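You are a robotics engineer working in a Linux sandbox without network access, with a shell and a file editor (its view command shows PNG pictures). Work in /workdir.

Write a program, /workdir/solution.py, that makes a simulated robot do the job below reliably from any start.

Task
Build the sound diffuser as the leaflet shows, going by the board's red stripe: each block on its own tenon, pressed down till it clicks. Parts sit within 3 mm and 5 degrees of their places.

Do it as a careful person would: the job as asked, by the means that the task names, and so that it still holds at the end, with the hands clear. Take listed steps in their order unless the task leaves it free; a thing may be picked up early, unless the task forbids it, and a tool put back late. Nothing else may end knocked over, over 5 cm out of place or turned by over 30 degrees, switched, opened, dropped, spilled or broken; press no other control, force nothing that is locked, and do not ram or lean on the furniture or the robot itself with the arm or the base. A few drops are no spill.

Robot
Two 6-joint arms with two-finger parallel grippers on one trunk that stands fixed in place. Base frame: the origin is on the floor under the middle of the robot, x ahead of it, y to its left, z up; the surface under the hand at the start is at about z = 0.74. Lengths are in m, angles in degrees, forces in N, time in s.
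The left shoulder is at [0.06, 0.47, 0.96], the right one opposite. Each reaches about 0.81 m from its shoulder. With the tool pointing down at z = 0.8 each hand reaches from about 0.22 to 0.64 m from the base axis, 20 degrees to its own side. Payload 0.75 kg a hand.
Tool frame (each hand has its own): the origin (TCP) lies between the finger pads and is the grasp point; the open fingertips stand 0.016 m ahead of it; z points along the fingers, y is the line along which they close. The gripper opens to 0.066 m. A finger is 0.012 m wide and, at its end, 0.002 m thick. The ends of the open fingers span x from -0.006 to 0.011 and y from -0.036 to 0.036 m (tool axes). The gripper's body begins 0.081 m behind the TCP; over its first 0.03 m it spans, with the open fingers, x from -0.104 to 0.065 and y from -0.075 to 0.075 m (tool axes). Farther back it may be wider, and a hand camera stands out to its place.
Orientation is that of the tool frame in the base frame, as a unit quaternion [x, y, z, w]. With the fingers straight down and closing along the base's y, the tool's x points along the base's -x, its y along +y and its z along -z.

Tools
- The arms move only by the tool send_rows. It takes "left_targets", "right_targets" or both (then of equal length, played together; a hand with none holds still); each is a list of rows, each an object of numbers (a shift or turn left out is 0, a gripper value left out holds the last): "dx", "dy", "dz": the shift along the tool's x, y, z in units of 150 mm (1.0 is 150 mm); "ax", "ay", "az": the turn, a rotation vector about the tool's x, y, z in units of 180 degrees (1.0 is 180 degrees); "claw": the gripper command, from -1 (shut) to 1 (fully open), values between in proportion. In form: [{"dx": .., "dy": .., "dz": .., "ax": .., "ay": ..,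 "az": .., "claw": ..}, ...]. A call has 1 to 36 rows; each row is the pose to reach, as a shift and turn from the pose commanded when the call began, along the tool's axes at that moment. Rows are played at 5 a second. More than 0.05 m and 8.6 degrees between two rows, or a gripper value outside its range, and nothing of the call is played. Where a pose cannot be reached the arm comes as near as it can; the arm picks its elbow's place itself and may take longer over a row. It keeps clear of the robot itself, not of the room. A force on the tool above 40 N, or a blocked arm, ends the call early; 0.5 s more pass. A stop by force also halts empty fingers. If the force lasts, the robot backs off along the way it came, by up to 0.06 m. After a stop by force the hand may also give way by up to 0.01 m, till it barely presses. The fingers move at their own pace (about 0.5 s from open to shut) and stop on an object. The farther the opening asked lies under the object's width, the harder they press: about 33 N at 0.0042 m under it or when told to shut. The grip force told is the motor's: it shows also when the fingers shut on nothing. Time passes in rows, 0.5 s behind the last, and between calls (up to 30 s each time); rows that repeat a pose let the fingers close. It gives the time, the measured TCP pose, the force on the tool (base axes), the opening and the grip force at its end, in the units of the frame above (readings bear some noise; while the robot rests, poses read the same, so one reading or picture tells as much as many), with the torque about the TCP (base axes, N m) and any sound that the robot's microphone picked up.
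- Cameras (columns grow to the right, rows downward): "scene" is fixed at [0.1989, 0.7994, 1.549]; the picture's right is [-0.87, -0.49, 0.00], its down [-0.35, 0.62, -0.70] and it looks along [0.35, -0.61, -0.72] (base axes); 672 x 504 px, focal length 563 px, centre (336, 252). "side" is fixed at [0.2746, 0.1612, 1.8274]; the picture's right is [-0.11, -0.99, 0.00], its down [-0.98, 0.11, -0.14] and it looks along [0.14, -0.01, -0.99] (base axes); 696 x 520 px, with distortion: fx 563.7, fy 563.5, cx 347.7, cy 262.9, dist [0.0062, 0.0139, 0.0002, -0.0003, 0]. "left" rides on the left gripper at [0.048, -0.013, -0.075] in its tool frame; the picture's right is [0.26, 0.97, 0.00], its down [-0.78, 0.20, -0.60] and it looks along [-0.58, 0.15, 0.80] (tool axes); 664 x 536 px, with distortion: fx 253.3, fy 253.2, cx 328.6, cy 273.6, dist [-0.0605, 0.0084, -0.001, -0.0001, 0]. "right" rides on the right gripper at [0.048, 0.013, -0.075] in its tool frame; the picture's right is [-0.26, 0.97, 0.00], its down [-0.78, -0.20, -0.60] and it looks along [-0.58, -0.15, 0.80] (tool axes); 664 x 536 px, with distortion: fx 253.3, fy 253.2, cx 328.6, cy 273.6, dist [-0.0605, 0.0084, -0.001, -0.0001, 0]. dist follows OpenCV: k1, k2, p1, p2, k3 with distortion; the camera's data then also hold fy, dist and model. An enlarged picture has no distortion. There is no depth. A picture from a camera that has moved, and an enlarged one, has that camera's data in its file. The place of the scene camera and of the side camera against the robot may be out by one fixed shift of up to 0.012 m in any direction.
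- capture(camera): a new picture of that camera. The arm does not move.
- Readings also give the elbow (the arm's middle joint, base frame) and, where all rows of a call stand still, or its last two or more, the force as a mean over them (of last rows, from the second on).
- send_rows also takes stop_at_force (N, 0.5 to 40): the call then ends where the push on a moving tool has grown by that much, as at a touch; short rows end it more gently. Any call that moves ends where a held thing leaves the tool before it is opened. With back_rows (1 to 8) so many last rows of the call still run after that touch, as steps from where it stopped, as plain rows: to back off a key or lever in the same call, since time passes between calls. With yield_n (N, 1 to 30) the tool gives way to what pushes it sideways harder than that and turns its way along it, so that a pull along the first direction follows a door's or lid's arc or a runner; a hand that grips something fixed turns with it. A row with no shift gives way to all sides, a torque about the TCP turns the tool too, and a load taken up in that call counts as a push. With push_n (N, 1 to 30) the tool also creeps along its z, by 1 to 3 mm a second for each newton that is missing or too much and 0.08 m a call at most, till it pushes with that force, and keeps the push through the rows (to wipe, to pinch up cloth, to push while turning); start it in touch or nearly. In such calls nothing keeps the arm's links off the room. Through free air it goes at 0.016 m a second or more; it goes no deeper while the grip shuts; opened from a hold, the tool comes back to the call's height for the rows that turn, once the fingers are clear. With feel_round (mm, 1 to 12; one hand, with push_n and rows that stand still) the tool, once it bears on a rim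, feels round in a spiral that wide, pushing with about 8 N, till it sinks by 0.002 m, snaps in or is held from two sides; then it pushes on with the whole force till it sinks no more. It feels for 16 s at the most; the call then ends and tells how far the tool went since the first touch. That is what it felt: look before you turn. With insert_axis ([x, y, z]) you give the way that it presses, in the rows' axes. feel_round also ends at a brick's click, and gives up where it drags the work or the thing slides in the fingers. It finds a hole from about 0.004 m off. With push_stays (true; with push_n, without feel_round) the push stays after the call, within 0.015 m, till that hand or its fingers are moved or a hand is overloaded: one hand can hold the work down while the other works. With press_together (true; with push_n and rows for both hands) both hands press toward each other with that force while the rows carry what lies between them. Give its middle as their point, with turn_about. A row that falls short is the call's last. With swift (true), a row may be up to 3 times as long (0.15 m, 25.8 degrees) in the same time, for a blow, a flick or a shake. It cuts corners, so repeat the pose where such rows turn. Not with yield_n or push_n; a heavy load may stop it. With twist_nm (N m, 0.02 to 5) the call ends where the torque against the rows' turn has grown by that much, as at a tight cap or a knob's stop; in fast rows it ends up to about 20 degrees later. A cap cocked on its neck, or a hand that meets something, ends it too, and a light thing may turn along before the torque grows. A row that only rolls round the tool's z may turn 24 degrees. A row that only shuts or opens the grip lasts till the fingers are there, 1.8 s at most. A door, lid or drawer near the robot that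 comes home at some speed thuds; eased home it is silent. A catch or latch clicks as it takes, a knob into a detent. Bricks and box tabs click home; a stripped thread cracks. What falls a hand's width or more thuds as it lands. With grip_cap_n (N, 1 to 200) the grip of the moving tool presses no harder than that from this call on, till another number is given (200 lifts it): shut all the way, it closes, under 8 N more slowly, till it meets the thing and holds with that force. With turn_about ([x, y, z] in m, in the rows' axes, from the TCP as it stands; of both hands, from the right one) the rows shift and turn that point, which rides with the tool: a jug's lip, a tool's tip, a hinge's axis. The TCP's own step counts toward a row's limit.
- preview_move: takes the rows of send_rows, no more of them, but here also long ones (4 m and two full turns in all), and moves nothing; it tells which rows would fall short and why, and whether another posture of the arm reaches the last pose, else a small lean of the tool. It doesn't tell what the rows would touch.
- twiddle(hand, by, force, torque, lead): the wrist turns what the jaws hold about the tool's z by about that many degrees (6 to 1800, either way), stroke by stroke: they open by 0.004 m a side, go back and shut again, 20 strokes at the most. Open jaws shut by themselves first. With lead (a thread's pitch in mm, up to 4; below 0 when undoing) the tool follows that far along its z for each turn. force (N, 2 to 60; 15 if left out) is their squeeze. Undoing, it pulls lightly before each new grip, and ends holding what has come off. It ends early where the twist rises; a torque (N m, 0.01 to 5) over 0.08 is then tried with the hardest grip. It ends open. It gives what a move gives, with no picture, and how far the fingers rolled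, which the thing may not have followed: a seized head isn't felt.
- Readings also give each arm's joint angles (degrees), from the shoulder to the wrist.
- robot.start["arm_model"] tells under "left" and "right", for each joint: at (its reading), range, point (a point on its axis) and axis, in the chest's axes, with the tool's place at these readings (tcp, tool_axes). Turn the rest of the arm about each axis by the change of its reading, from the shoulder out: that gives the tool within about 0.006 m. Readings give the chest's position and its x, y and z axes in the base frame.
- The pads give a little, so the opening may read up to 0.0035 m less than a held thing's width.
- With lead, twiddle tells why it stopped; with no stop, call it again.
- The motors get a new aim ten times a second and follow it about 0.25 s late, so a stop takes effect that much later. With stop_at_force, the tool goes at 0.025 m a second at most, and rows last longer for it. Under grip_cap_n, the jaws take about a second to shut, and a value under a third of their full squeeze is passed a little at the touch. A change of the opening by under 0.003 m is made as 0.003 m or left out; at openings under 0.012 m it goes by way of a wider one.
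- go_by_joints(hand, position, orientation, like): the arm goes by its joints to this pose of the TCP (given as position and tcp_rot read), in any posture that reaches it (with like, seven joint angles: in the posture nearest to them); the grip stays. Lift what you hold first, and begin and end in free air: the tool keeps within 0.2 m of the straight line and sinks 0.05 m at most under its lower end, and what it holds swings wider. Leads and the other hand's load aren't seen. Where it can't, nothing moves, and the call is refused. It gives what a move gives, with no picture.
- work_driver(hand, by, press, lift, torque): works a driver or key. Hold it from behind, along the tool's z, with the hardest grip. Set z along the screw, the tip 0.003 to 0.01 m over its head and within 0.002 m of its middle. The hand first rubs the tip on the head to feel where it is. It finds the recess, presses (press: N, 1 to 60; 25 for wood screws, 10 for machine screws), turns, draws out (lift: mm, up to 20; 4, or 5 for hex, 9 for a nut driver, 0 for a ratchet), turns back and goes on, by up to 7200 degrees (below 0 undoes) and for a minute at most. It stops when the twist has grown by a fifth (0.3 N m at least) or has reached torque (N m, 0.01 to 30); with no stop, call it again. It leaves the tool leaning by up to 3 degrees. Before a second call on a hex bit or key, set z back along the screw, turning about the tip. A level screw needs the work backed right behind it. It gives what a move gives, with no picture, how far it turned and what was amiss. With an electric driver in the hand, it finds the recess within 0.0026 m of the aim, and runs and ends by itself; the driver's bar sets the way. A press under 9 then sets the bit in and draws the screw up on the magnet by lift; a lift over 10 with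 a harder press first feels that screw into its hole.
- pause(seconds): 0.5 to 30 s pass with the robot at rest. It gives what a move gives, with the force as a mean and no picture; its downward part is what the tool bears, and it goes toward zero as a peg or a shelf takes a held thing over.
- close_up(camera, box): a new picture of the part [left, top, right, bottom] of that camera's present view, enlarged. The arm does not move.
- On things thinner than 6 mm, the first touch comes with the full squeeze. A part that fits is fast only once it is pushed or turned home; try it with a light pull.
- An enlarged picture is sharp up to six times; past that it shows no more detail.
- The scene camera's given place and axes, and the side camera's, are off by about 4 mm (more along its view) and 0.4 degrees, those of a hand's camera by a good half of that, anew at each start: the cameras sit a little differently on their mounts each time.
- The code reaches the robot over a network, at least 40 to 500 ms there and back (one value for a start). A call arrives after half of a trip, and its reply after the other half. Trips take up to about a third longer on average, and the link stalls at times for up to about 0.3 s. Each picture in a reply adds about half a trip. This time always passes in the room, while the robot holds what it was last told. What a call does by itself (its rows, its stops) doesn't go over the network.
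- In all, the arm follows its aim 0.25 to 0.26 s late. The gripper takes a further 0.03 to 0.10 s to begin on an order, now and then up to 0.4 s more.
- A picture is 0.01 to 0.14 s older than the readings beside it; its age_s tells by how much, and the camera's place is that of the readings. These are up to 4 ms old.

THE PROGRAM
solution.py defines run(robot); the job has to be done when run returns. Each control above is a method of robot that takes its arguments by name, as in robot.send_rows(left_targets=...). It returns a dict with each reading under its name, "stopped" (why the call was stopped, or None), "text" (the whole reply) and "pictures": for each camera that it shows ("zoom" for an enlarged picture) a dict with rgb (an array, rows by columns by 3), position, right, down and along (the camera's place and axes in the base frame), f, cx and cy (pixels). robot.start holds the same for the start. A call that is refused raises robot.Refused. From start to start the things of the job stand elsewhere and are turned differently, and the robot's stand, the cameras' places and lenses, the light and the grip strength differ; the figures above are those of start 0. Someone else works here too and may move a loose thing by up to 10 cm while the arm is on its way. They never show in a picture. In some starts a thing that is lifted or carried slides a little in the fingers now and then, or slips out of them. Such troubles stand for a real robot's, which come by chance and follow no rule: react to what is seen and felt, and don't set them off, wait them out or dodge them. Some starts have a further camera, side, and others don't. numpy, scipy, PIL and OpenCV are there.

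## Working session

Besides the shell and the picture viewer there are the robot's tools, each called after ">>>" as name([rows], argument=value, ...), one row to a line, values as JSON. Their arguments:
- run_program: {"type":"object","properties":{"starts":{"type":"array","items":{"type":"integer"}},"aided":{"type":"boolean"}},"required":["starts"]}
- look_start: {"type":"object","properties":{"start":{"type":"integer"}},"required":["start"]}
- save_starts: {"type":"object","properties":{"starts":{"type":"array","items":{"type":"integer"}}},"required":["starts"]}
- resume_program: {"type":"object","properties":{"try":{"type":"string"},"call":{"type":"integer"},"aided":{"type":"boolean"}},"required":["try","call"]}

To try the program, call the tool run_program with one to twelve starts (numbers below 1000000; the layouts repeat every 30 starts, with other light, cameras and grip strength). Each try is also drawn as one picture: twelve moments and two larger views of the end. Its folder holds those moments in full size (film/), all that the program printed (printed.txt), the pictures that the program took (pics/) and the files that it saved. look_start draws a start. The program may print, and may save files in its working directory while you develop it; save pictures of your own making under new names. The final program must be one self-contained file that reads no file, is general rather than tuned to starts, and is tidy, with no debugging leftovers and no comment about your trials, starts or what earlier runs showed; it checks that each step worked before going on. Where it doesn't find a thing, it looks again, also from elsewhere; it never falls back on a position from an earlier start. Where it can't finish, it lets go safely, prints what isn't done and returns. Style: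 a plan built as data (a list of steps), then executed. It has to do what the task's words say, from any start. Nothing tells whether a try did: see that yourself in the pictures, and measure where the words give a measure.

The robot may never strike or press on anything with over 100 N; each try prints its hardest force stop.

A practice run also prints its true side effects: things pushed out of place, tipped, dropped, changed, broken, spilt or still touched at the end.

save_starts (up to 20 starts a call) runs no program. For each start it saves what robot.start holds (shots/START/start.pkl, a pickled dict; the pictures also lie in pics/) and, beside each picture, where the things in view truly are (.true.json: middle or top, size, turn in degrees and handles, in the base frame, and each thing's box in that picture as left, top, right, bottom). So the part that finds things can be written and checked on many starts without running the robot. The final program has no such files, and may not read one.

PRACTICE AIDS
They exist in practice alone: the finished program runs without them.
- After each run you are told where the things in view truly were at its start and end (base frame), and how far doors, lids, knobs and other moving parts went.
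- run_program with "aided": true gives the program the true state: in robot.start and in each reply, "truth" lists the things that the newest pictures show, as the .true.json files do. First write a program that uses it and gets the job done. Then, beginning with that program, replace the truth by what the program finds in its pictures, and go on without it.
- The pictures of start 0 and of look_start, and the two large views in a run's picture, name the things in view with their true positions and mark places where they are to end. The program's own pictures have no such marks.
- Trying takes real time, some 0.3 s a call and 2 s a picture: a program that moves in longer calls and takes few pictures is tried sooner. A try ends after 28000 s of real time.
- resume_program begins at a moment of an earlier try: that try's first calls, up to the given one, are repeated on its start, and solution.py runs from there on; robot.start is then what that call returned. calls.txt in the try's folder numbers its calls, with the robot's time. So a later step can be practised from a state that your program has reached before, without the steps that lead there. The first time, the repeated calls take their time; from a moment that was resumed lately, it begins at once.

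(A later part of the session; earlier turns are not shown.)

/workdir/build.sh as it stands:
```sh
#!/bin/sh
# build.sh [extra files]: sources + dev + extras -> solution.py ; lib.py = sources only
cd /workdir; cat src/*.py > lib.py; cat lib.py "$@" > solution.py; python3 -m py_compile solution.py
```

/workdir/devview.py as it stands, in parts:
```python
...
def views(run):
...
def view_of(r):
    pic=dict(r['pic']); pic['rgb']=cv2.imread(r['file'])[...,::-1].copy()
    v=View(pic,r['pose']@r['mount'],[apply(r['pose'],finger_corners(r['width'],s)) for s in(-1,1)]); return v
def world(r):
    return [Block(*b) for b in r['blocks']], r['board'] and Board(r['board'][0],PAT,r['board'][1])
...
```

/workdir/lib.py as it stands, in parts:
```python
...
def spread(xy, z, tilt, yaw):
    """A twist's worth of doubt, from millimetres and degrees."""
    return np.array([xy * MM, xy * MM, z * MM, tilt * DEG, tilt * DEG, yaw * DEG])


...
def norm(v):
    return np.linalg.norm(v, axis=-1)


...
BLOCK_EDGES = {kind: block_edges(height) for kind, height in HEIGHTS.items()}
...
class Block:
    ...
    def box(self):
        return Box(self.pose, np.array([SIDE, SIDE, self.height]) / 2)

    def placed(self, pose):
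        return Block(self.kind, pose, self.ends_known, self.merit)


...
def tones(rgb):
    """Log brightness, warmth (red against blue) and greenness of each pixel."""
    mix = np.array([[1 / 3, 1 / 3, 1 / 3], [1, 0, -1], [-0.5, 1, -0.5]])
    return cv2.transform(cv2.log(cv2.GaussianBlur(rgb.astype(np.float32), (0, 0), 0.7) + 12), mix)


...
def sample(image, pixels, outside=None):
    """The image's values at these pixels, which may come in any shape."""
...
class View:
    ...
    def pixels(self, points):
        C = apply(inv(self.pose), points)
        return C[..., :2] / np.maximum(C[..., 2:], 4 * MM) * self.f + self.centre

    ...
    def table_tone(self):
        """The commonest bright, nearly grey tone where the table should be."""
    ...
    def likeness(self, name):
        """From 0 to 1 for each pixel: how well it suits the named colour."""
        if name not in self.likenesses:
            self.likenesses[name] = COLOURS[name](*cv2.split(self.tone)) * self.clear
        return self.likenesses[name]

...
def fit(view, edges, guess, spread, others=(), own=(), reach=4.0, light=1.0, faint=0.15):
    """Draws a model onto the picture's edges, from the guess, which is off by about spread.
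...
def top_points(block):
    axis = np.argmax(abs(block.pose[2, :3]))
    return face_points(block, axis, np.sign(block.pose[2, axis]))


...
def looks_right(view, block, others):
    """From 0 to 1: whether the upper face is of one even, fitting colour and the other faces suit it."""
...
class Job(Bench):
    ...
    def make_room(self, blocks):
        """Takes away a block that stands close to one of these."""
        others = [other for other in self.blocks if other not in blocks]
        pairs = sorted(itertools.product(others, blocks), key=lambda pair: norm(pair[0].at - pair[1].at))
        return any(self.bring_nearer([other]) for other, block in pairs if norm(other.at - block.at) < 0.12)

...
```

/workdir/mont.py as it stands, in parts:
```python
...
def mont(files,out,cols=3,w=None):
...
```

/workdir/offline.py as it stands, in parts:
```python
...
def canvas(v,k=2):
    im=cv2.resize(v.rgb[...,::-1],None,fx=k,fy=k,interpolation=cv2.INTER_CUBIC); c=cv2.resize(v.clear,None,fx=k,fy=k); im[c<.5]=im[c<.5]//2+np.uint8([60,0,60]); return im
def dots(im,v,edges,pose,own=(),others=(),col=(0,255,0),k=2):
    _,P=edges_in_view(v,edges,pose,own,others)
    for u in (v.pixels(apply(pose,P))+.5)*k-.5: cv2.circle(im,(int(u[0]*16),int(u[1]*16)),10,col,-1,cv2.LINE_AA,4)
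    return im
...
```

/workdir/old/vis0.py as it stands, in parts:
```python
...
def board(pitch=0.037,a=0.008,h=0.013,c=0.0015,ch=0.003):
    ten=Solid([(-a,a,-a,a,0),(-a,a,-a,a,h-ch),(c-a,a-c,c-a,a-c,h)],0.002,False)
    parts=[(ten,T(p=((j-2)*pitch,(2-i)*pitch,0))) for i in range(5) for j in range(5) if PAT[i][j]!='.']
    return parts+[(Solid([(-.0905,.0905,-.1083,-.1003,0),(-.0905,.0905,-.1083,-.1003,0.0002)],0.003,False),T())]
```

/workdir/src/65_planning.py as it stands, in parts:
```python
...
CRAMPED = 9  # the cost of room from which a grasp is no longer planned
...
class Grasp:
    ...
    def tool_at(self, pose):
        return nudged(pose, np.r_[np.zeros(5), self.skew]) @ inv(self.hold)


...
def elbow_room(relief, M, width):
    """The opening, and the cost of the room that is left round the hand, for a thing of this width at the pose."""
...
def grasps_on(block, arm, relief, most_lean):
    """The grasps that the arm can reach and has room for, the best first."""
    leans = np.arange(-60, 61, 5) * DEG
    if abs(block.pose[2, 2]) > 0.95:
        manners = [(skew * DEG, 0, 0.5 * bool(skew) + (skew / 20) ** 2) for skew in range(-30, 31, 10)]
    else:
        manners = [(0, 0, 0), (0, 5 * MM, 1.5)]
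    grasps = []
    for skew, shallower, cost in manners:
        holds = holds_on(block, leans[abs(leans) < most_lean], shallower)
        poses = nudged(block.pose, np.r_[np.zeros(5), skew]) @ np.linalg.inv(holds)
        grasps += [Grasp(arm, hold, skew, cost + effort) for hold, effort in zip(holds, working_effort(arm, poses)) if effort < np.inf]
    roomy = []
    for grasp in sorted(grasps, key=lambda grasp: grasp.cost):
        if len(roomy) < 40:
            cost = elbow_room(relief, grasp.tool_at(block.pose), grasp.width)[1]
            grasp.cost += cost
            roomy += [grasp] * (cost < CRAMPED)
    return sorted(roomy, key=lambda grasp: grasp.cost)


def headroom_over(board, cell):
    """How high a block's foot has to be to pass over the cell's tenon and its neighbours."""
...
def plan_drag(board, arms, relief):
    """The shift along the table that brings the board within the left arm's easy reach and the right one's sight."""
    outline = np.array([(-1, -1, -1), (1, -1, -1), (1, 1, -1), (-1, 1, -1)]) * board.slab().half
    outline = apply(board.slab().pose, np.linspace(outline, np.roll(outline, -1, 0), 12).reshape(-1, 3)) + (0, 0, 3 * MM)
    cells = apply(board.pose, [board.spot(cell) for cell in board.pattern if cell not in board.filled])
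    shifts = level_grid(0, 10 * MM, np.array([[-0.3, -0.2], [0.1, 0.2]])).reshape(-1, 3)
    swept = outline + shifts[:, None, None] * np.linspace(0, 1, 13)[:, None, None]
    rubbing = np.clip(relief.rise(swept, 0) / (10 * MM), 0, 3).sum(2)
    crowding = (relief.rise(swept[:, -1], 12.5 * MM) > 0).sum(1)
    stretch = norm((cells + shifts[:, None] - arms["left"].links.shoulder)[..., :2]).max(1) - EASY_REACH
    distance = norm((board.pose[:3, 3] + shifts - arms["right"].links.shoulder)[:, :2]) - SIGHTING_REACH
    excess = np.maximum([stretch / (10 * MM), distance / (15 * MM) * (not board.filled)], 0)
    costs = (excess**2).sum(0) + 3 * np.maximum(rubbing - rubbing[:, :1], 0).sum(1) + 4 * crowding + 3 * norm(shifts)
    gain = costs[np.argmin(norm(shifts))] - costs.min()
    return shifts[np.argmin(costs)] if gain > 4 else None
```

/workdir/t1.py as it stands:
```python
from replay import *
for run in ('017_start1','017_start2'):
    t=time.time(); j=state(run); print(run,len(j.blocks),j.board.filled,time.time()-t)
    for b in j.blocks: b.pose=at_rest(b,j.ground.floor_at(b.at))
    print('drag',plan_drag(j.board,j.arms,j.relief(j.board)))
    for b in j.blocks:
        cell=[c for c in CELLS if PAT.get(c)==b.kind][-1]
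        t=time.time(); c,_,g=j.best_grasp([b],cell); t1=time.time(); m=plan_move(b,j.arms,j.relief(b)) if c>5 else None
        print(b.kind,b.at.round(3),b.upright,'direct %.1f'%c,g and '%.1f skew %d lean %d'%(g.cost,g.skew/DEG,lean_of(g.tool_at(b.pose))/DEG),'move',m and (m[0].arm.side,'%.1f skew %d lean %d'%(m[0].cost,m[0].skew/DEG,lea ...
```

```bash
cd /workdir && python3 - <<'E'
p='src/65_planning.py'; s=open(p).read()
s=s.replace('''        if len(roomy) < 40:
            cost = elbow_room(relief, grasp.tool_at(block.pose), grasp.width)[1]
            grasp.cost += cost
            roomy += [grasp] * (cost < CRAMPED)
''','''        cost = elbow_room(relief, grasp.tool_at(block.pose), grasp.width)[1]
        if cost < CRAMPED:
            grasp.cost += cost
            roomy.append(grasp)
        if len(roomy) == 40:
            break
''')
s=s.replace("if gain > 4 else None","if gain > (25 if board.filled else 4) else None")
open(p,'w').write(s)
E
./build.sh dev.py; python3 t1.py
```

```text
017_start1 12 {(0, 4), (2, 1), (1, 4), (4, 2), (0, 2), (3, 3), (1, 0)} 4.457478284835815
drag None
orange [0.54 0.34 0.78] True direct 0.7 0.1 skew 0 lean 5 move None 0.0 0.0
black [0.6  0.34 0.79] True direct 1.4 0.7 skew 0 lean 9 move None 0.0 0.0
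black [0.6  0.41 0.79] True direct 1.2 0.8 skew 0 lean 0 move None 0.0 0.0
orange [0.6  0.48 0.78] True direct 1.8 1.0 skew 0 lean 5 move None 0.0 0.0
orange [ 0.54 -0.14  0.78] True direct inf None move ('right', '0.7 skew 0 lean 15', array([ 0.35, -0.01,  0.78])) 0.0 0.3
teal [ 0.54 -0.07  0.77] True direct inf None move ('right', '3.6 skew 0 lean 20', array([ 0.35, -0.01,  0.76])) 0.0 0.3
black [ 0.61 -0.14  0.79] True direct inf None move ('right', '2.6 skew 0 lean 25', array([ 0.33, -0.01,  0.79])) 0.0 0.3
orange [ 0.54 -0.21  0.78] True direct inf None move ('right', '0.3 skew 0 lean 4', array([ 0.33, -0.01,  0.78])) 0.0 0.3
black [ 0.61 -0.22  0.79] True direct inf None move ('right', '1.1 skew 0 lean 20', array([ 0.33, -0.01,  0.79])) 0.0 0.3
black [0.67 0.48 0.79] True direct 2.5 1.2 skew 0 lean 19 move None 0.0 0.0
orange [ 0.61 -0.08  0.78] True direct inf None move ('right', '7.4 skew 0 lean 39', array([ 0.33, -0.01,  0.78])) 0.0 0.3
teal [ 0.33 -0.19  0.76] False direct inf None move ('left', '7.2 skew 0 lean 45', array([0.49, 0.09, 0.76])) 0.0 0.4
017_start2 11 {(0, 4), (2, 1), (2, 0), (1, 4), (4, 2), (0, 2), (3, 3), (1, 0)} 2.6143288612365723
drag None
orange [0.6  0.48 0.78] True direct 2.7 1.8 skew 0 lean 15 move None 0.0 0.0
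orange [0.52 0.35 0.78] True direct 0.5 0.0 skew 0 lean 0 move None 0.0 0.0
black [0.59 0.41 0.79] True direct 0.8 0.5 skew 0 lean 0 move None 0.0 0.0
black [0.67 0.48 0.79] True direct 2.3 1.0 skew 0 lean 20 move None 0.0 0.0
orange [ 0.61 -0.08  0.78] True direct inf None move ('right', '5.4 skew 0 lean 45', array([ 0.33, -0.01,  0.78])) 0.0 0.3
black [ 0.61 -0.15  0.79] True direct inf None move ('right', '2.7 skew 0 lean 25', array([ 0.33, -0.01,  0.79])) 0.0 0.3
orange [ 0.54 -0.22  0.78] True direct inf None move ('right', '0.2 skew 0 lean 5', array([ 0.33, -0.01,  0.78])) 0.0 0.3
orange [ 0.54 -0.15  0.78] True direct inf None move ('right', '0.7 skew 0 lean 15', array([ 0.35, -0.01,  0.78])) 0.0 0.3
black [ 0.61 -0.23  0.79] True direct inf None move ('right', '1.1 skew 0 lean 20', array([ 0.33, -0.01,  0.79])) 0.0 0.3
black [0.58 0.34 0.79] True direct 0.8 0.2 skew 0 lean 4 move None 0.0 0.0
teal [ 0.4  -0.24  0.76] False direct inf None move ('right', '3.5 skew 0 lean 35', array([ 0.31, -0.01,  0.76])) 0.0 0.3
```

>>> run_program(starts=[0,1,2,7,16,21], aided=true)

```text
start 0: the program ran to its end; ended at 1090 s after 850 calls; force stops 0; side effects: none; picture: runs/019_start0/film.png
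truly, at the start (base frame, m): diffuser board middle [0.535, 0.196, 0.756], turned -94.0 degrees; low block middle [0.462, 0.524, 0.756], turned -88.0 degrees; low block middle [0.47, -0.023, 0.756], turned -90.0 degrees; low block middle [0.465, 0.449, 0.756], turned -88.0 degrees; low block middle [0.353, -0.107, 0.752], turned -79.0 degrees; low block middle [0.468, 0.378, 0.756], turned -88.0 degrees; short block middle [0.455, -0.182, 0.761], turned 48.0 degrees; short block middle [0.529, 0.525, 0.768], turned -88.0 degrees; short block middle [0.537, -0.025, 0.768], turned -90.0 degrees; short block middle [0.532, 0.454, 0.768], turned -88.0 degrees; medium block middle [0.537, -0.094, 0.78], turned -90.0 degrees; medium block middle [0.535, 0.382, 0.78], turned -88.0 degrees; medium block middle [0.537, -0.167, 0.78], turned -90.0 degrees; medium block middle [0.596, 0.528, 0.78], turned -88.0 degrees; medium block middle [0.604, -0.025, 0.78], turned -90.0 degrees; tall block middle [0.599, 0.458, 0.792], turned -88.0 degrees
truly, at the end (base frame, m): diffuser board middle [0.333, 0.205, 0.756], turned -94.0 degrees; low block middle [0.408, 0.126, 0.774], turned -94.0 degrees; low block middle [0.265, 0.21, 0.774], turned -94.0 degrees; low block middle [0.381, 0.276, 0.774], turned -94.0 degrees; low block middle [0.299, 0.17, 0.774], turned -95.0 degrees; low block middle [0.341, 0.241, 0.774], turned -94.0 degrees; short block middle [0.344, 0.278, 0.786], turned 86.0 degrees; short block middle [0.413, 0.199, 0.786], turned -94.0 degrees; short block middle [0.268, 0.247, 0.786], turned -4.0 degrees; short block middle [0.371, 0.128, 0.786], turned -94.0 degrees; medium block middle [0.336, 0.168, 0.798], turned -4.0 degrees; medium block middle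 [0.418, 0.273, 0.798], turned -95.0 degrees; medium block middle [0.305, 0.244, 0.798], turned -2.0 degrees; medium block middle [0.376, 0.202, 0.798], turned -95.0 degrees; medium block middle [0.26, 0.136, 0.798], turned -4.0 degrees; tall block middle [0.41, 0.163, 0.81], turned -5.0 degrees
fit the black block in row 5, column 1: the black block is not where it was
fit the black block in row 5, column 1: no black block is in sight
fit the black block in row 5, column 1: no black block is in sight
fit the black block in row 5, column 1: no black block is in sight
fit the black block in row 5, column 1: no black block is in sight
fit the black block in row 5, column 1: no black block is in sight
Not done: fit the black block in row 5, column 1; check the finished diffuser

start 1: the program ran to its end; ended at 1339 s after 950 calls; force stops 0; side effects: none; picture: runs/019_start1/film.png
truly, at the start (base frame, m): diffuser board middle [0.502, 0.136, 0.756], turned 179.0 degrees; low block middle [0.46, 0.48, 0.756], turned -89.0 degrees; low block middle [0.47, -0.073, 0.756], turned -90.0 degrees; low block middle [0.461, 0.405, 0.756], turned -89.0 degrees; low block middle [0.337, -0.173, 0.752], turned 173.0 degrees; low block middle [0.462, 0.334, 0.756], turned -89.0 degrees; short block middle [0.381, -0.257, 0.757], turned -92.0 degrees; short block middle [0.527, 0.479, 0.768], turned -89.0 degrees; short block middle [0.537, -0.075, 0.768], turned -90.0 degrees; short block middle [0.528, 0.408, 0.768], turned -89.0 degrees; medium block middle [0.537, -0.144, 0.78], turned -90.0 degrees; medium block middle [0.529, 0.336, 0.78], turned -89.0 degrees; medium block middle [0.537, -0.217, 0.78], turned -90.0 degrees; medium block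 middle [0.594, 0.479, 0.78], turned -89.0 degrees; medium block middle [0.604, -0.075, 0.78], turned -90.0 degrees; tall block middle [0.595, 0.409, 0.792], turned -89.0 degrees
truly, at the end (base frame, m): diffuser board middle [0.296, 0.176, 0.756], turned 178.0 degrees; low block middle [0.219, 0.099, 0.774], turned 88.0 degrees; low block middle [0.299, 0.244, 0.774], turned 88.0 degrees; low block middle [0.368, 0.131, 0.774], turned -91.0 degrees; low block middle [0.26, 0.209, 0.774], turned 88.0 degrees; low block middle [0.333, 0.169, 0.774], turned 177.0 degrees; short block middle [0.37, 0.168, 0.786], turned 88.0 degrees; short block middle [0.293, 0.096, 0.786], turned 177.0 degrees; short block middle [0.336, 0.243, 0.786], turned -2.0 degrees; short block middle [0.221, 0.136, 0.786], turned 178.0 degrees; medium block middle [0.259, 0.172, 0.798], turned -94.0 degrees; medium block middle [0.367, 0.094, 0.798], turned 178.0 degrees; medium block middle [0.334, 0.206, 0.798], turned -3.0 degrees; medium block middle [0.295, 0.133, 0.798], turned 178.0 degrees; medium block middle [0.225, 0.247, 0.798], turned -2.0 degrees; tall block middle [0.256, 0.098, 0.81], turned -92.0 degrees
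fit the teal block in row 3, column 1: the teal block is not where it was
All blocks are fitted and have clicked.

start 2: the program ran to its end; ended at 1035 s after 773 calls; force stops 0; side effects: none; picture: runs/019_start2/film.png
truly, at the start (base frame, m): diffuser board middle [0.568, 0.128, 0.756], turned 92.0 degrees; low block middle [0.456, 0.494, 0.756], turned -94.0 degrees; low block middle [0.47, -0.073, 0.756], turned -90.0 degrees; low block middle [0.451, 0.42, 0.756], turned -94.0 degrees; low block middle [0.342, -0.135, 0.752], turned -29.0 degrees; low block middle [0.445, 0.349, 0.756], turned -94.0 degrees; short block middle [0.397, -0.24, 0.757], turned 71.0 degrees; short block middle [0.523, 0.488, 0.768], turned -94.0 degrees; short block middle [0.537, -0.075, 0.768], turned -90.0 degrees; short block middle [0.518, 0.417, 0.768], turned -94.0 degrees; medium block middle [0.537, -0.144, 0.78], turned -90.0 degrees; medium block middle [0.512, 0.345, 0.78], turned -94.0 degrees; medium block middle [0.537, -0.217, 0.78], turned -90.0 degrees; medium block middle [0.59, 0.482, 0.78], turned -94.0 degrees; medium block middle [0.604, -0.075, 0.78], turned -90.0 degrees; tall block middle [0.585, 0.412, 0.792], turned -94.0 degrees
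truly, at the end (base frame, m): diffuser board middle [0.314, 0.167, 0.756], turned 94.0 degrees; low block middle [0.229, 0.236, 0.774], turned 94.0 degrees; low block middle [0.382, 0.172, 0.774], turned -86.0 degrees; low block middle [0.276, 0.091, 0.774], turned -176.0 degrees; low block middle [0.342, 0.206, 0.774], turned -87.0 degrees; low block middle [0.31, 0.13, 0.774], turned -176.0 degrees; short block middle [0.312, 0.093, 0.786], turned -86.0 degrees; short block middle [0.234, 0.162, 0.786], turned -176.0 degrees; short block middle [0.384, 0.135, 0.786], turned -86.0 degrees; short block middle [0.266, 0.239, 0.786], turned -86.0 degrees; medium block middle [0.347, 0.133, 0.798], turned -86.0 degrees; medium block middle [0.239, 0.089, 0.798], turned -176.0 degrees; medium block middle [0.305, 0.204, 0.798], turned -87.0 degrees; medium block middle [0.271, 0.165, 0.798], turned -86.0 degrees; medium block middle [0.377, 0.246, 0.798], turned 94.0 degrees; tall block middle [0.231, 0.199, 0.81], turned -86.0 degrees
fit the black block in row 2, column 2: the block cannot be lined up with its tenon
fit the black block in row 2, column 2: the black block is not where it was
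fit the black block in row 2, column 2: the black block is not where it was
fit the black block in row 2, column 2: the black block is not where it was
fit the black block in row 2, column 2: the black block is not where it was
fit the black block in row 2, column 2: the black block is not where it was
Not done: fit the black block in row 2, column 2; fit the black block in row 3, column 5; fit the black block in row 4, column 3; fit the black block in row 5, column 1; check the finished diffuser

start 7: the program ran to its end; ended at 1074 s after 854 calls; force stops 0; side effects: none; picture: runs/019_start7/film.png
truly, at the start (base frame, m): diffuser board middle [0.561, 0.319, 0.756], turned -84.0 degrees; low block middle [0.447, 0.687, 0.756], turned -93.0 degrees; low block middle [0.47, 0.127, 0.756], turned -90.0 degrees; low block middle [0.443, 0.612, 0.756], turned -93.0 degrees; low block middle [0.388, 0.028, 0.752], turned 143.0 degrees; low block middle [0.44, 0.541, 0.756], turned -93.0 degrees; short block middle [0.329, 0.043, 0.757], turned -93.0 degrees; short block middle [0.514, 0.682, 0.768], turned -93.0 degrees; short block middle [0.537, 0.125, 0.768], turned -90.0 degrees; short block middle [0.51, 0.611, 0.768], turned -93.0 degrees; medium block middle [0.537, 0.056, 0.78], turned -90.0 degrees; medium block middle [0.507, 0.539, 0.78], turned -93.0 degrees; medium block middle [0.537, -0.017, 0.78], turned -90.0 degrees; medium block middle [0.581, 0.679, 0.78], turned -93.0 degrees; medium block middle [0.604, 0.125, 0.78], turned -90.0 degrees; tall block middle [0.577, 0.608, 0.792], turned -93.0 degrees
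truly, at the end (base frame, m): diffuser board middle [0.342, 0.292, 0.756], turned -85.0 degrees; low block middle [0.274, 0.285, 0.774], turned 95.0 degrees; low block middle [0.344, 0.329, 0.774], turned -175.0 degrees; low block middle [0.428, 0.225, 0.774], turned -85.0 degrees; low block middle [0.314, 0.252, 0.774], turned 95.0 degrees; low block middle [0.378, 0.369, 0.774], turned -85.0 degrees; short block middle [0.271, 0.322, 0.786], turned -86.0 degrees; short block middle [0.391, 0.222, 0.786], turned -85.0 degrees; short block middle [0.341, 0.366, 0.786], turned -175.0 degrees; short block middle [0.421, 0.299, 0.786], turned -85.0 degrees; medium block middle [0.351, 0.255, 0.798], turned -85.0 degrees; medium block middle [0.415, 0.373, 0.798], turned -86.0 degrees; medium block middle [0.307, 0.326, 0.798], turned 96.0 degrees; medium block middle [0.385, 0.295, 0.798], turned -84.0 degrees; medium block middle [0.281, 0.212, 0.798], turned 5.0 degrees; tall block middle [0.381, 0.332, 0.81], turned -85.0 degrees
fit the orange block in row 3, column 4: the block does not go down into its place
fit the black block in row 5, column 1: the black block is not where it was
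fit the black block in row 5, column 1: no black block is in sight
fit the black block in row 5, column 1: no black block is in sight
fit the black block in row 5, column 1: no black block is in sight
fit the black block in row 5, column 1: no black block is in sight
fit the black block in row 5, column 1: no black block is in sight
Not done: fit the black block in row 5, column 1; check the finished diffuser

start 16: the program ran to its end; ended at 1335 s after 957 calls; force stops 0; side effects: none; picture: runs/019_start16/film.png
truly, at the start (base frame, m): diffuser board middle [0.599, 0.216, 0.756], turned 5.0 degrees; low block middle [0.47, 0.578, 0.756], turned -90.0 degrees; low block middle [0.46, 0.014, 0.756], turned -89.0 degrees; low block middle [0.47, 0.503, 0.756], turned -90.0 degrees; low block middle [0.461, -0.058, 0.756], turned -89.0 degrees; low block middle [0.47, 0.432, 0.756], turned -90.0 degrees; short block middle [0.462, -0.131, 0.768], turned -89.0 degrees; short block middle [0.537, 0.577, 0.768], turned -90.0 degrees; short block middle [0.527, 0.012, 0.768], turned -89.0 degrees; short block middle [0.537, 0.506, 0.768], turned -90.0 degrees; medium block middle [0.528, -0.057, 0.78], turned -89.0 degrees; medium block middle [0.537, 0.433, 0.78], turned -90.0 degrees; medium block middle [0.529, -0.13, 0.78], turned -89.0 degrees; medium block middle [0.604, 0.576, 0.78], turned -90.0 degrees; medium block middle [0.594, 0.013, 0.78], turned -89.0 degrees; tall block middle [0.604, 0.506, 0.792], turned -90.0 degrees
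truly, at the end (base frame, m): diffuser board middle [0.346, 0.221, 0.756], turned 5.0 degrees; low block middle [0.412, 0.307, 0.774], turned -85.0 degrees; low block middle [0.351, 0.153, 0.774], turned -175.0 degrees; low block middle [0.268, 0.257, 0.774], turned -175.0 degrees; low block middle [0.385, 0.193, 0.774], turned 95.0 degrees; low block middle [0.308, 0.224, 0.774], turned -176.0 degrees; short block middle [0.271, 0.221, 0.786], turned -85.0 degrees; short block middle [0.339, 0.301, 0.786], turned -86.0 degrees; short block middle [0.314, 0.15, 0.786], turned -175.0 degrees; short block middle [0.416, 0.27, 0.786], turned -175.0 degrees; medium block middle [0.382, 0.23, 0.798], turned 5.0 degrees; medium block middle [0.265, 0.294, 0.798], turned 6.0 degrees; medium block middle [0.311, 0.187, 0.798], turned -83.0 degrees; medium block middle [0.342, 0.264, 0.798], turned -84.0 degrees; medium block middle [0.425, 0.16, 0.798], turned -175.0 degrees; tall block middle [0.376, 0.304, 0.81], turned -84.0 degrees
fit the orange block in row 2, column 3: the block does not go down into its place
fit the black block in row 2, column 2: the block has not gone onto its tenon
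fit the black block in row 4, column 3: the black block is not where it was
fit the black block in row 4, column 3: the black block is not where it was
fit the black block in row 4, column 3: the black block is not where it was
fit the black block in row 4, column 3: the black block is not where it was
fit the black block in row 4, column 3: the black block is not where it was
fit the black block in row 4, column 3: the black block is not where it was
Not done: fit the black block in row 4, column 3; fit the black block in row 5, column 1; check the finished diffuser

start 21: the program ran to its end; ended at 1202 s after 982 calls; force stops 0; side effects: none; picture: runs/019_start21/film.png
truly, at the start (base frame, m): diffuser board middle [0.586, 0.181, 0.756], turned 13.0 degrees; low block middle [0.47, 0.528, 0.756], turned -90.0 degrees; low block middle [0.45, -0.031, 0.756], turned -87.0 degrees; low block middle [0.47, 0.453, 0.756], turned -90.0 degrees; low block middle [0.453, -0.102, 0.756], turned -87.0 degrees; low block middle [0.47, 0.382, 0.756], turned -90.0 degrees; short block middle [0.44, -0.182, 0.761], turned 58.0 degrees; short block middle [0.537, 0.527, 0.768], turned -90.0 degrees; short block middle [0.517, -0.029, 0.768], turned -87.0 degrees; short block middle [0.537, 0.456, 0.768], turned -90.0 degrees; medium block middle [0.52, -0.098, 0.78], turned -87.0 degrees; medium block middle [0.537, 0.383, 0.78], turned -90.0 degrees; medium block middle [0.523, -0.171, 0.78], turned -87.0 degrees; medium block middle [0.604, 0.526, 0.78], turned -90.0 degrees; medium block middle [0.584, -0.027, 0.78], turned -87.0 degrees; tall block middle [0.604, 0.456, 0.792], turned -90.0 degrees
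truly, at the end (base frame, m): diffuser board middle [0.327, 0.191, 0.756], turned 14.0 degrees; low block middle [0.379, 0.287, 0.774], turned -77.0 degrees; low block middle [0.371, 0.17, 0.774], turned -76.0 degrees; low block middle [0.245, 0.214, 0.774], turned -164.0 degrees; low block middle [0.344, 0.125, 0.774], turned 15.0 degrees; low block middle [0.29, 0.187, 0.774], turned -166.0 degrees; short block middle [0.254, 0.178, 0.786], turned 14.0 degrees; short block middle [0.307, 0.268, 0.786], turned -76.0 degrees; short block middle [0.308, 0.116, 0.786], turned 15.0 degrees; short block middle [0.388, 0.251, 0.786], turned -165.0 degrees; medium block middle [0.362, 0.206, 0.798], turned 14.0 degrees; medium block middle [0.236, 0.25, 0.798], turned 105.0 degrees; medium block middle [0.299, 0.152, 0.798], turned -76.0 degrees; medium block middle [0.317, 0.232, 0.798], turned -165.0 degrees; medium block middle [0.416, 0.143, 0.798], turned 14.0 degrees; tall block middle [0.281, 0.223, 0.81], turned -165.0 degrees
fit the teal block in row 5, column 2: the block does not go down into its place
fit the black block in row 4, column 3: the black block is not where it was
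fit the black block in row 4, column 3: the black block is not where it was
fit the black block in row 4, column 3: the black block is not where it was
fit the black block in row 5, column 1: the black block is not where it was
fit the black block in row 5, column 1: no black block is in sight
fit the black block in row 5, column 1: no black block is in sight
fit the black block in row 5, column 1: no black block is in sight
fit the black block in row 5, column 1: no black block is in sight
fit the black block in row 5, column 1: no black block is in sight
Not done: fit the black block in row 5, column 1; check the finished diffuser
```

```bash
cd /workdir
tail -qn1 runs/019*/log.txt; for s in 0 2 7 16 21; do echo "== $s"; grep -n -B7 -m1 '!! pick the black' runs/019_start$s/log.txt | cut -c1-200; done
```

```text
 END 850 calls 1089.5 s; real 1040 cpu 58
 END 950 calls 1339.1 s; real 1215 cpu 64
 END 957 calls 1335.2 s; real 1228 cpu 60
 END 773 calls 1035.2 s; real 937 cpu 52
 END 982 calls 1202.0 s; real 1173 cpu 70
 END 854 calls 1073.8 s; real 1062 cpu 52
== 0
1052-  pick(<black [0.35, 0.03, 0.788] tilt0 m0.78 e1>, <G left skew0 cost0.3>) #816 t1048
1053-   move r [[350.3, 23.1, 870.8] y105.7 t150.7] off[-0.7, -0.4, -1.1, 0.1, 0.0, 0.0] F[2.0, 2.0, -9.0] w65.1 #817
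1054-   move r [[300.1, -470.0, 1000.1] y180.0 t180.0] off[-1.1, -1.1, 0.3, -0.1, 0.1, -0.2] F[4.0, 1.0, -6.0] w65.1 #818
1055-   move l [[350.8, 27.1, 907.0] y105.0 t180.0] off[-1.6, 0.7, 1.8, -0.2, -0.1, -0.0] F[-11.0, 17.0, -3.0] w66.1 #819
1056-     find_blocks -> () 
1057-    note_blocks -> v821 cream0 teal0 orange0 black1 
1058-   move l [[354.4, 24.1, 859.6] y104.9 t179.5] off[-1.0, 1.8, 0.9, -0.2, -0.0, 0.3] F[0.0, -1.0, 5.0] w66.1 #822
1059:   !! pick the black block is not where it was
== 2
943-     note_blocks -> v708 cream0 teal0 orange0 black4 
944- fit_block((1, 1)) #708 t937
945-  pick(<black [0.27, -0.01, 0.788] tilt0 m0.66 e1>, <G left skew0 cost0.1>) #708 t937
946-   move l [[271.1, -12.0, 907.2] y120.0 t175.0] off[1.4, -1.0, 1.8, -0.0, 0.0, 0.2] F[-7.0, 21.0, -1.0] w65.1 #709
947-     find_blocks -> () 
948-    note_blocks -> v711 cream0 teal0 orange0 black4 
949-   move l [[272.8, -10.5, 863.7] y120.4 t174.7] off[0.3, -2.0, 1.4, -0.0, -0.2, 0.0] F[2.0, -5.0, 6.0] w65.1 #712
950:   !! pick the black block is not where it was
== 7
1111- fit_block((4, 0)) #822 t1034
1112-   plan_move -> (<G left skew-30 cost9.8>, [[350.0, 50.0, 788.0] y-135.0 t0.0]) 
1113-  pick(<black [0.61, -0.008, 0.792] tilt0 m0.85 e1>, <G left skew-30 cost9.8>) #822 t1034
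1114-   move l [[602.9, -3.8, 905.8] y-29.5 t130.0] off[-2.1, 0.6, 0.3, -0.1, 0.1, -0.1] F[-21.0, 21.0, 0.0] w66.0 #823
1115-     find_blocks -> () 
1116-    note_blocks -> v825 cream0 teal0 orange0 black1 
1117-   move l [[602.3, -3.1, 861.3] y-29.3 t129.8] off[-0.1, 1.7, 0.7, 0.1, -0.1, 0.1] F[-0.0, 3.0, 3.0] w66.0 #826
1118:   !! pick the black block is not where it was
== 16
1202-  pick(<black [0.35, 0.03, 0.788] tilt0 m0.87 e1>, <G left skew0 cost0.1>) #888 t1238
1203-   move r [[353.4, 24.9, 869.4] y119.6 t140.1] off[-0.4, -0.2, -3.6, -0.1, 0.2, -0.0] F[1.0, 2.0, -8.0] w65.0 #889
1204-   move r [[300.2, -469.8, 1000.0] y180.0 t180.0] off[-2.0, -0.4, -0.4, 0.2, 0.3, -0.1] F[3.0, 1.0, -7.0] w65.0 #890
1205-   move l [[351.1, 28.0, 907.2] y120.0 t175.0] off[0.6, 0.0, 1.7, -0.3, 0.1, 0.0] F[-10.0, 15.0, -2.0] w66.1 #891
1206-     find_blocks -> () 
1207-    note_blocks -> v893 cream0 teal0 orange0 black2 
1208-   move l [[348.7, 27.0, 862.9] y119.9 t174.8] off[-0.4, -3.2, 1.4, -0.1, 0.0, -0.0] F[2.0, -0.0, 4.0] w66.1 #894
1209:   !! pick the black block is not where it was
== 21
1139-  pick(<black [0.33, 0.01, 0.788] tilt0 m0.84 e1>, <G left skew0 cost0.1>) #853 t1047
1140-   move r [[327.9, 6.5, 875.3] y-149.5 t149.9] off[-0.0, -1.0, -0.2, 0.0, 0.0, 0.1] F[-0.0, 1.0, -8.0] w65.1 #854
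1141-   move r [[300.0, -470.0, 999.9] y180.0 t180.0] off[0.0, -1.1, -2.5, -0.1, -0.1, 0.3] F[2.0, 1.0, -8.0] w65.1 #855
1142-   move l [[331.1, 8.0, 907.2] y120.0 t175.0] off[-3.2, -1.4, 0.7, -0.3, 0.1, 0.1] F[-10.0, 18.0, -2.0] w66.0 #856
1143-     find_blocks -> () 
1144-    note_blocks -> v858 cream0 teal0 orange0 black2 
1145-   move l [[332.6, 9.5, 863.5] y119.6 t174.7] off[0.7, -2.2, 0.9, -0.1, 0.0, -0.0] F[1.0, -4.0, 6.0] w66.0 #859
1146:   !! pick the black block is not where it was
```

```bash
cd /workdir && cat > t3.py <<'E'
from devview import *
import lib
ims=[]
for a in sys.argv[1:]:
    run,n=a.split(':'); V=views(run); n=min(V,key=lambda m:abs(m-int(n))); r=V[n]; v=view_of(r); bs,board=world(r)
    b=min(bs,key=lambda b:norm(b.at-r['pose'][:3,3])); others=[o.box() for o in bs if o is not b]
    F=fit(v,BLOCK_EDGES[b.kind],b.pose,spread(4,1.5,.4,5),others,reach=7,faint=.1); s=b.placed(F.pose)
    points = np.delete(top_points(s), [6, 7, 8, 11, 12, 13, 16, 17, 18], 0); rim=v.pixels(points); T=sample(v.tone,rim)
    print(a,n,'sup %.2f'%F.support,'looks %.2f'%looks_right(v,s,others),'top tone',T.mean(0),T.std(0),'like',sample(v.likeness(b.kind),rim).mean(),'table',v.table_tone(),(tones(v.rgb)-v.tone)[0,0])
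    ims.append(dots(canvas(v,1),v,BLOCK_EDGES[b.kind],F.pose,(),others,(0,255,0),1))
mont(ims,'view/m.png',3,440)
E
python3 t3.py 019_start0:823 019_start2:713 019_start7:827 019_start16:895 019_start21:860 019_start21:858
```

```text
019_start0:823 823 sup 0.79 looks 0.00 top tone [-1.09  0.16 -0.  ] [0.11 0.04 0.01] like 1.0 table [-0.  0.  0.] [ 4.99 -0.12  0.03]
019_start2:713 713 sup 0.92 looks 0.14 top tone [-0.91  0.15 -0.01] [0.16 0.04 0.01] like 1.0 table [-0.01  0.    0.  ] [ 4.92 -0.06  0.03]
019_start7:827 827 sup 0.70 looks 0.01 top tone [-0.64  0.51 -0.16] [0.13 0.01 0.01] like 0.30418152 table [ 0.18  0.51 -0.1 ] [ 4.88 -0.36  0.18]
019_start16:895 895 sup 0.88 looks 0.21 top tone [-0.95  0.14 -0.01] [0.12 0.03 0.01] like 1.0 table [-0.01  0.01  0.  ] [ 5.   -0.07  0.04]
019_start21:860 860 sup 0.88 looks 0.06 top tone [-0.92  0.11 -0.01] [0.17 0.02 0.02] like 1.0 table [-0.  0.  0.] [ 4.89 -0.04  0.06]
019_start21:858 858 sup 0.87 looks 1.00 top tone [-0.74  0.1  -0.02] [0.14 0.02 0.01] like 1.0 table [-0.01  0.    0.  ] [ 4.84 -0.04  0.06]
```

View /workdir/view/m.png

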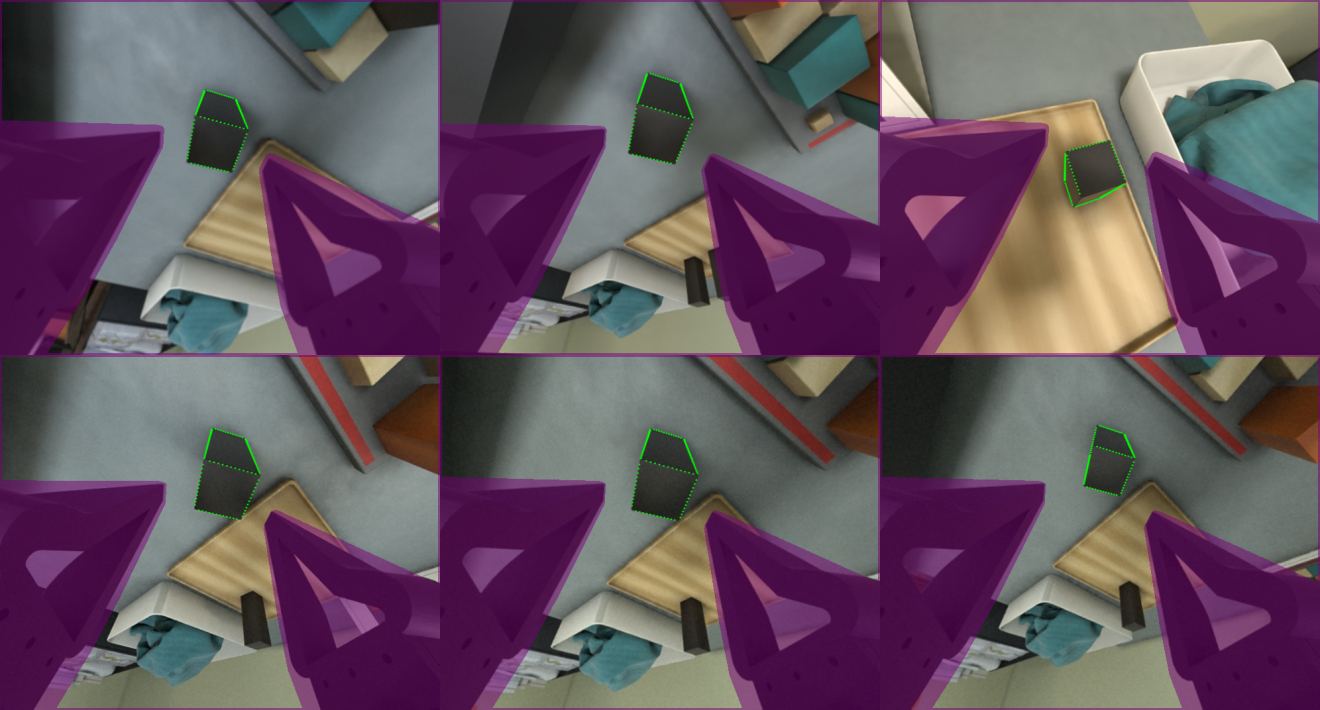

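```bash
cd /workdir && sed -n '1060,1085p' runs/019_start0/log.txt | cut -c1-160; grep -n -A14 -m1 '!! pick the black' runs/019_start7/log.txt | cut -c1-160 | tail -12
```

```text
  !! fit_block the black block is not where it was
 recover() #823 t1058
  move l [[353.5, 26.2, 890.1] y105.2 t179.6] off[0.1, -0.6, 3.6, -0.2, -0.1, -0.2] F[-1.0, -0.0, -8.0] w66.1 #824
  check_board() #824 t1060
   move l [[338.2, 221.7, 1007.8] y136.6 t180.0] off[2.1, -3.0, 2.9, -0.3, -0.3, -0.0] F[10.0, -11.0, 2.0] w66.1 #825
    follow_board -> <Fit [[339.0, 203.2, 761.2] y-94.0 t0.1] sup0.61 seen2552> 
     find_blocks -> () 
    note_blocks -> v826 cream0 teal0 orange0 black0 
  draw_board() #826 t1062
   check_board() #826 t1062
    move l [[337.0, 219.9, 1007.8] y136.3 t180.0] off[0.2, -1.2, 1.0, 0.0, -0.0, -0.0] F[11.0, -10.0, 3.0] w66.1 #827
     follow_board -> <Fit [[339.0, 203.4, 761.3] y-94.0 t0.1] sup0.61 seen2565> 
      find_blocks -> () 
     note_blocks -> v828 cream0 teal0 orange0 black0 
 fit_block((4, 0)) #828 t1063
  !! fit_block no black block is in sight
 recover() #828 t1063
  move l [[337.0, 218.9, 1038.4] y136.2 t179.9] off[0.9, -0.1, 0.4, -0.0, -0.1, 0.2] F[2.0, -1.0, -8.0] w66.1 #829
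  check_board() #829 t1066
   move l [[337.1, 220.1, 1007.8] y136.3 t180.0] off[1.0, 1.3, -3.8, 0.4, 0.5, 0.3] F[0.0, -0.0, 6.0] w66.1 #830
    follow_board -> <Fit [[339.1, 203.6, 761.2] y-94.0 t0.1] sup0.62 seen2564> 
     find_blocks -> () 
    note_blocks -> v831 cream0 teal0 orange0 black0 
  draw_board() #831 t1067
   check_board() #831 t1067
    move l [[337.1, 220.3, 1007.8] y136.3 t180.0] off[1.0, 0.8, 0.6, -0.1, -0.0, -0.1] F[4.0, -2.0, -4.0] w66.1 #832
1121-  move l [[602.0, -0.9, 892.3] y-29.3 t129.8] off[0.2, -1.3, 1.1, -0.1, 0.1, -0.0] F[-2.0, 2.0, -8.0] w66.0 #828
1122-  check_board() #828 t1043
1123-   move l [[344.1, 315.9, 1008.9] y149.3 t180.0] off[1.4, -0.9, -0.5, -0.0, 0.1, -0.4] F[12.0, -8.0, 3.0] w66.0 #829
1124-    follow_board -> <Fit [[349.4, 296.2, 761.5] y-84.1 t0.1] sup0.72 seen2603> 
1125-     find_blocks -> () 
1126-    note_blocks -> v830 cream0 teal0 orange0 black0 
1127-  draw_board() #830 t1049
1128-   check_board() #830 t1049
1129-    move l [[343.5, 314.8, 1008.9] y149.0 t180.0] off[0.9, 0.7, -0.2, 0.0, 0.0, -0.2] F[12.0, -6.0, 2.0] w66.0 #831
1130-     follow_board -> <Fit [[349.5, 296.1, 761.4] y-84.2 t0.2] sup0.72 seen2620> 
1131-      find_blocks -> () 
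1132-     note_blocks -> v832 cream0 teal0 orange0 black0 
```

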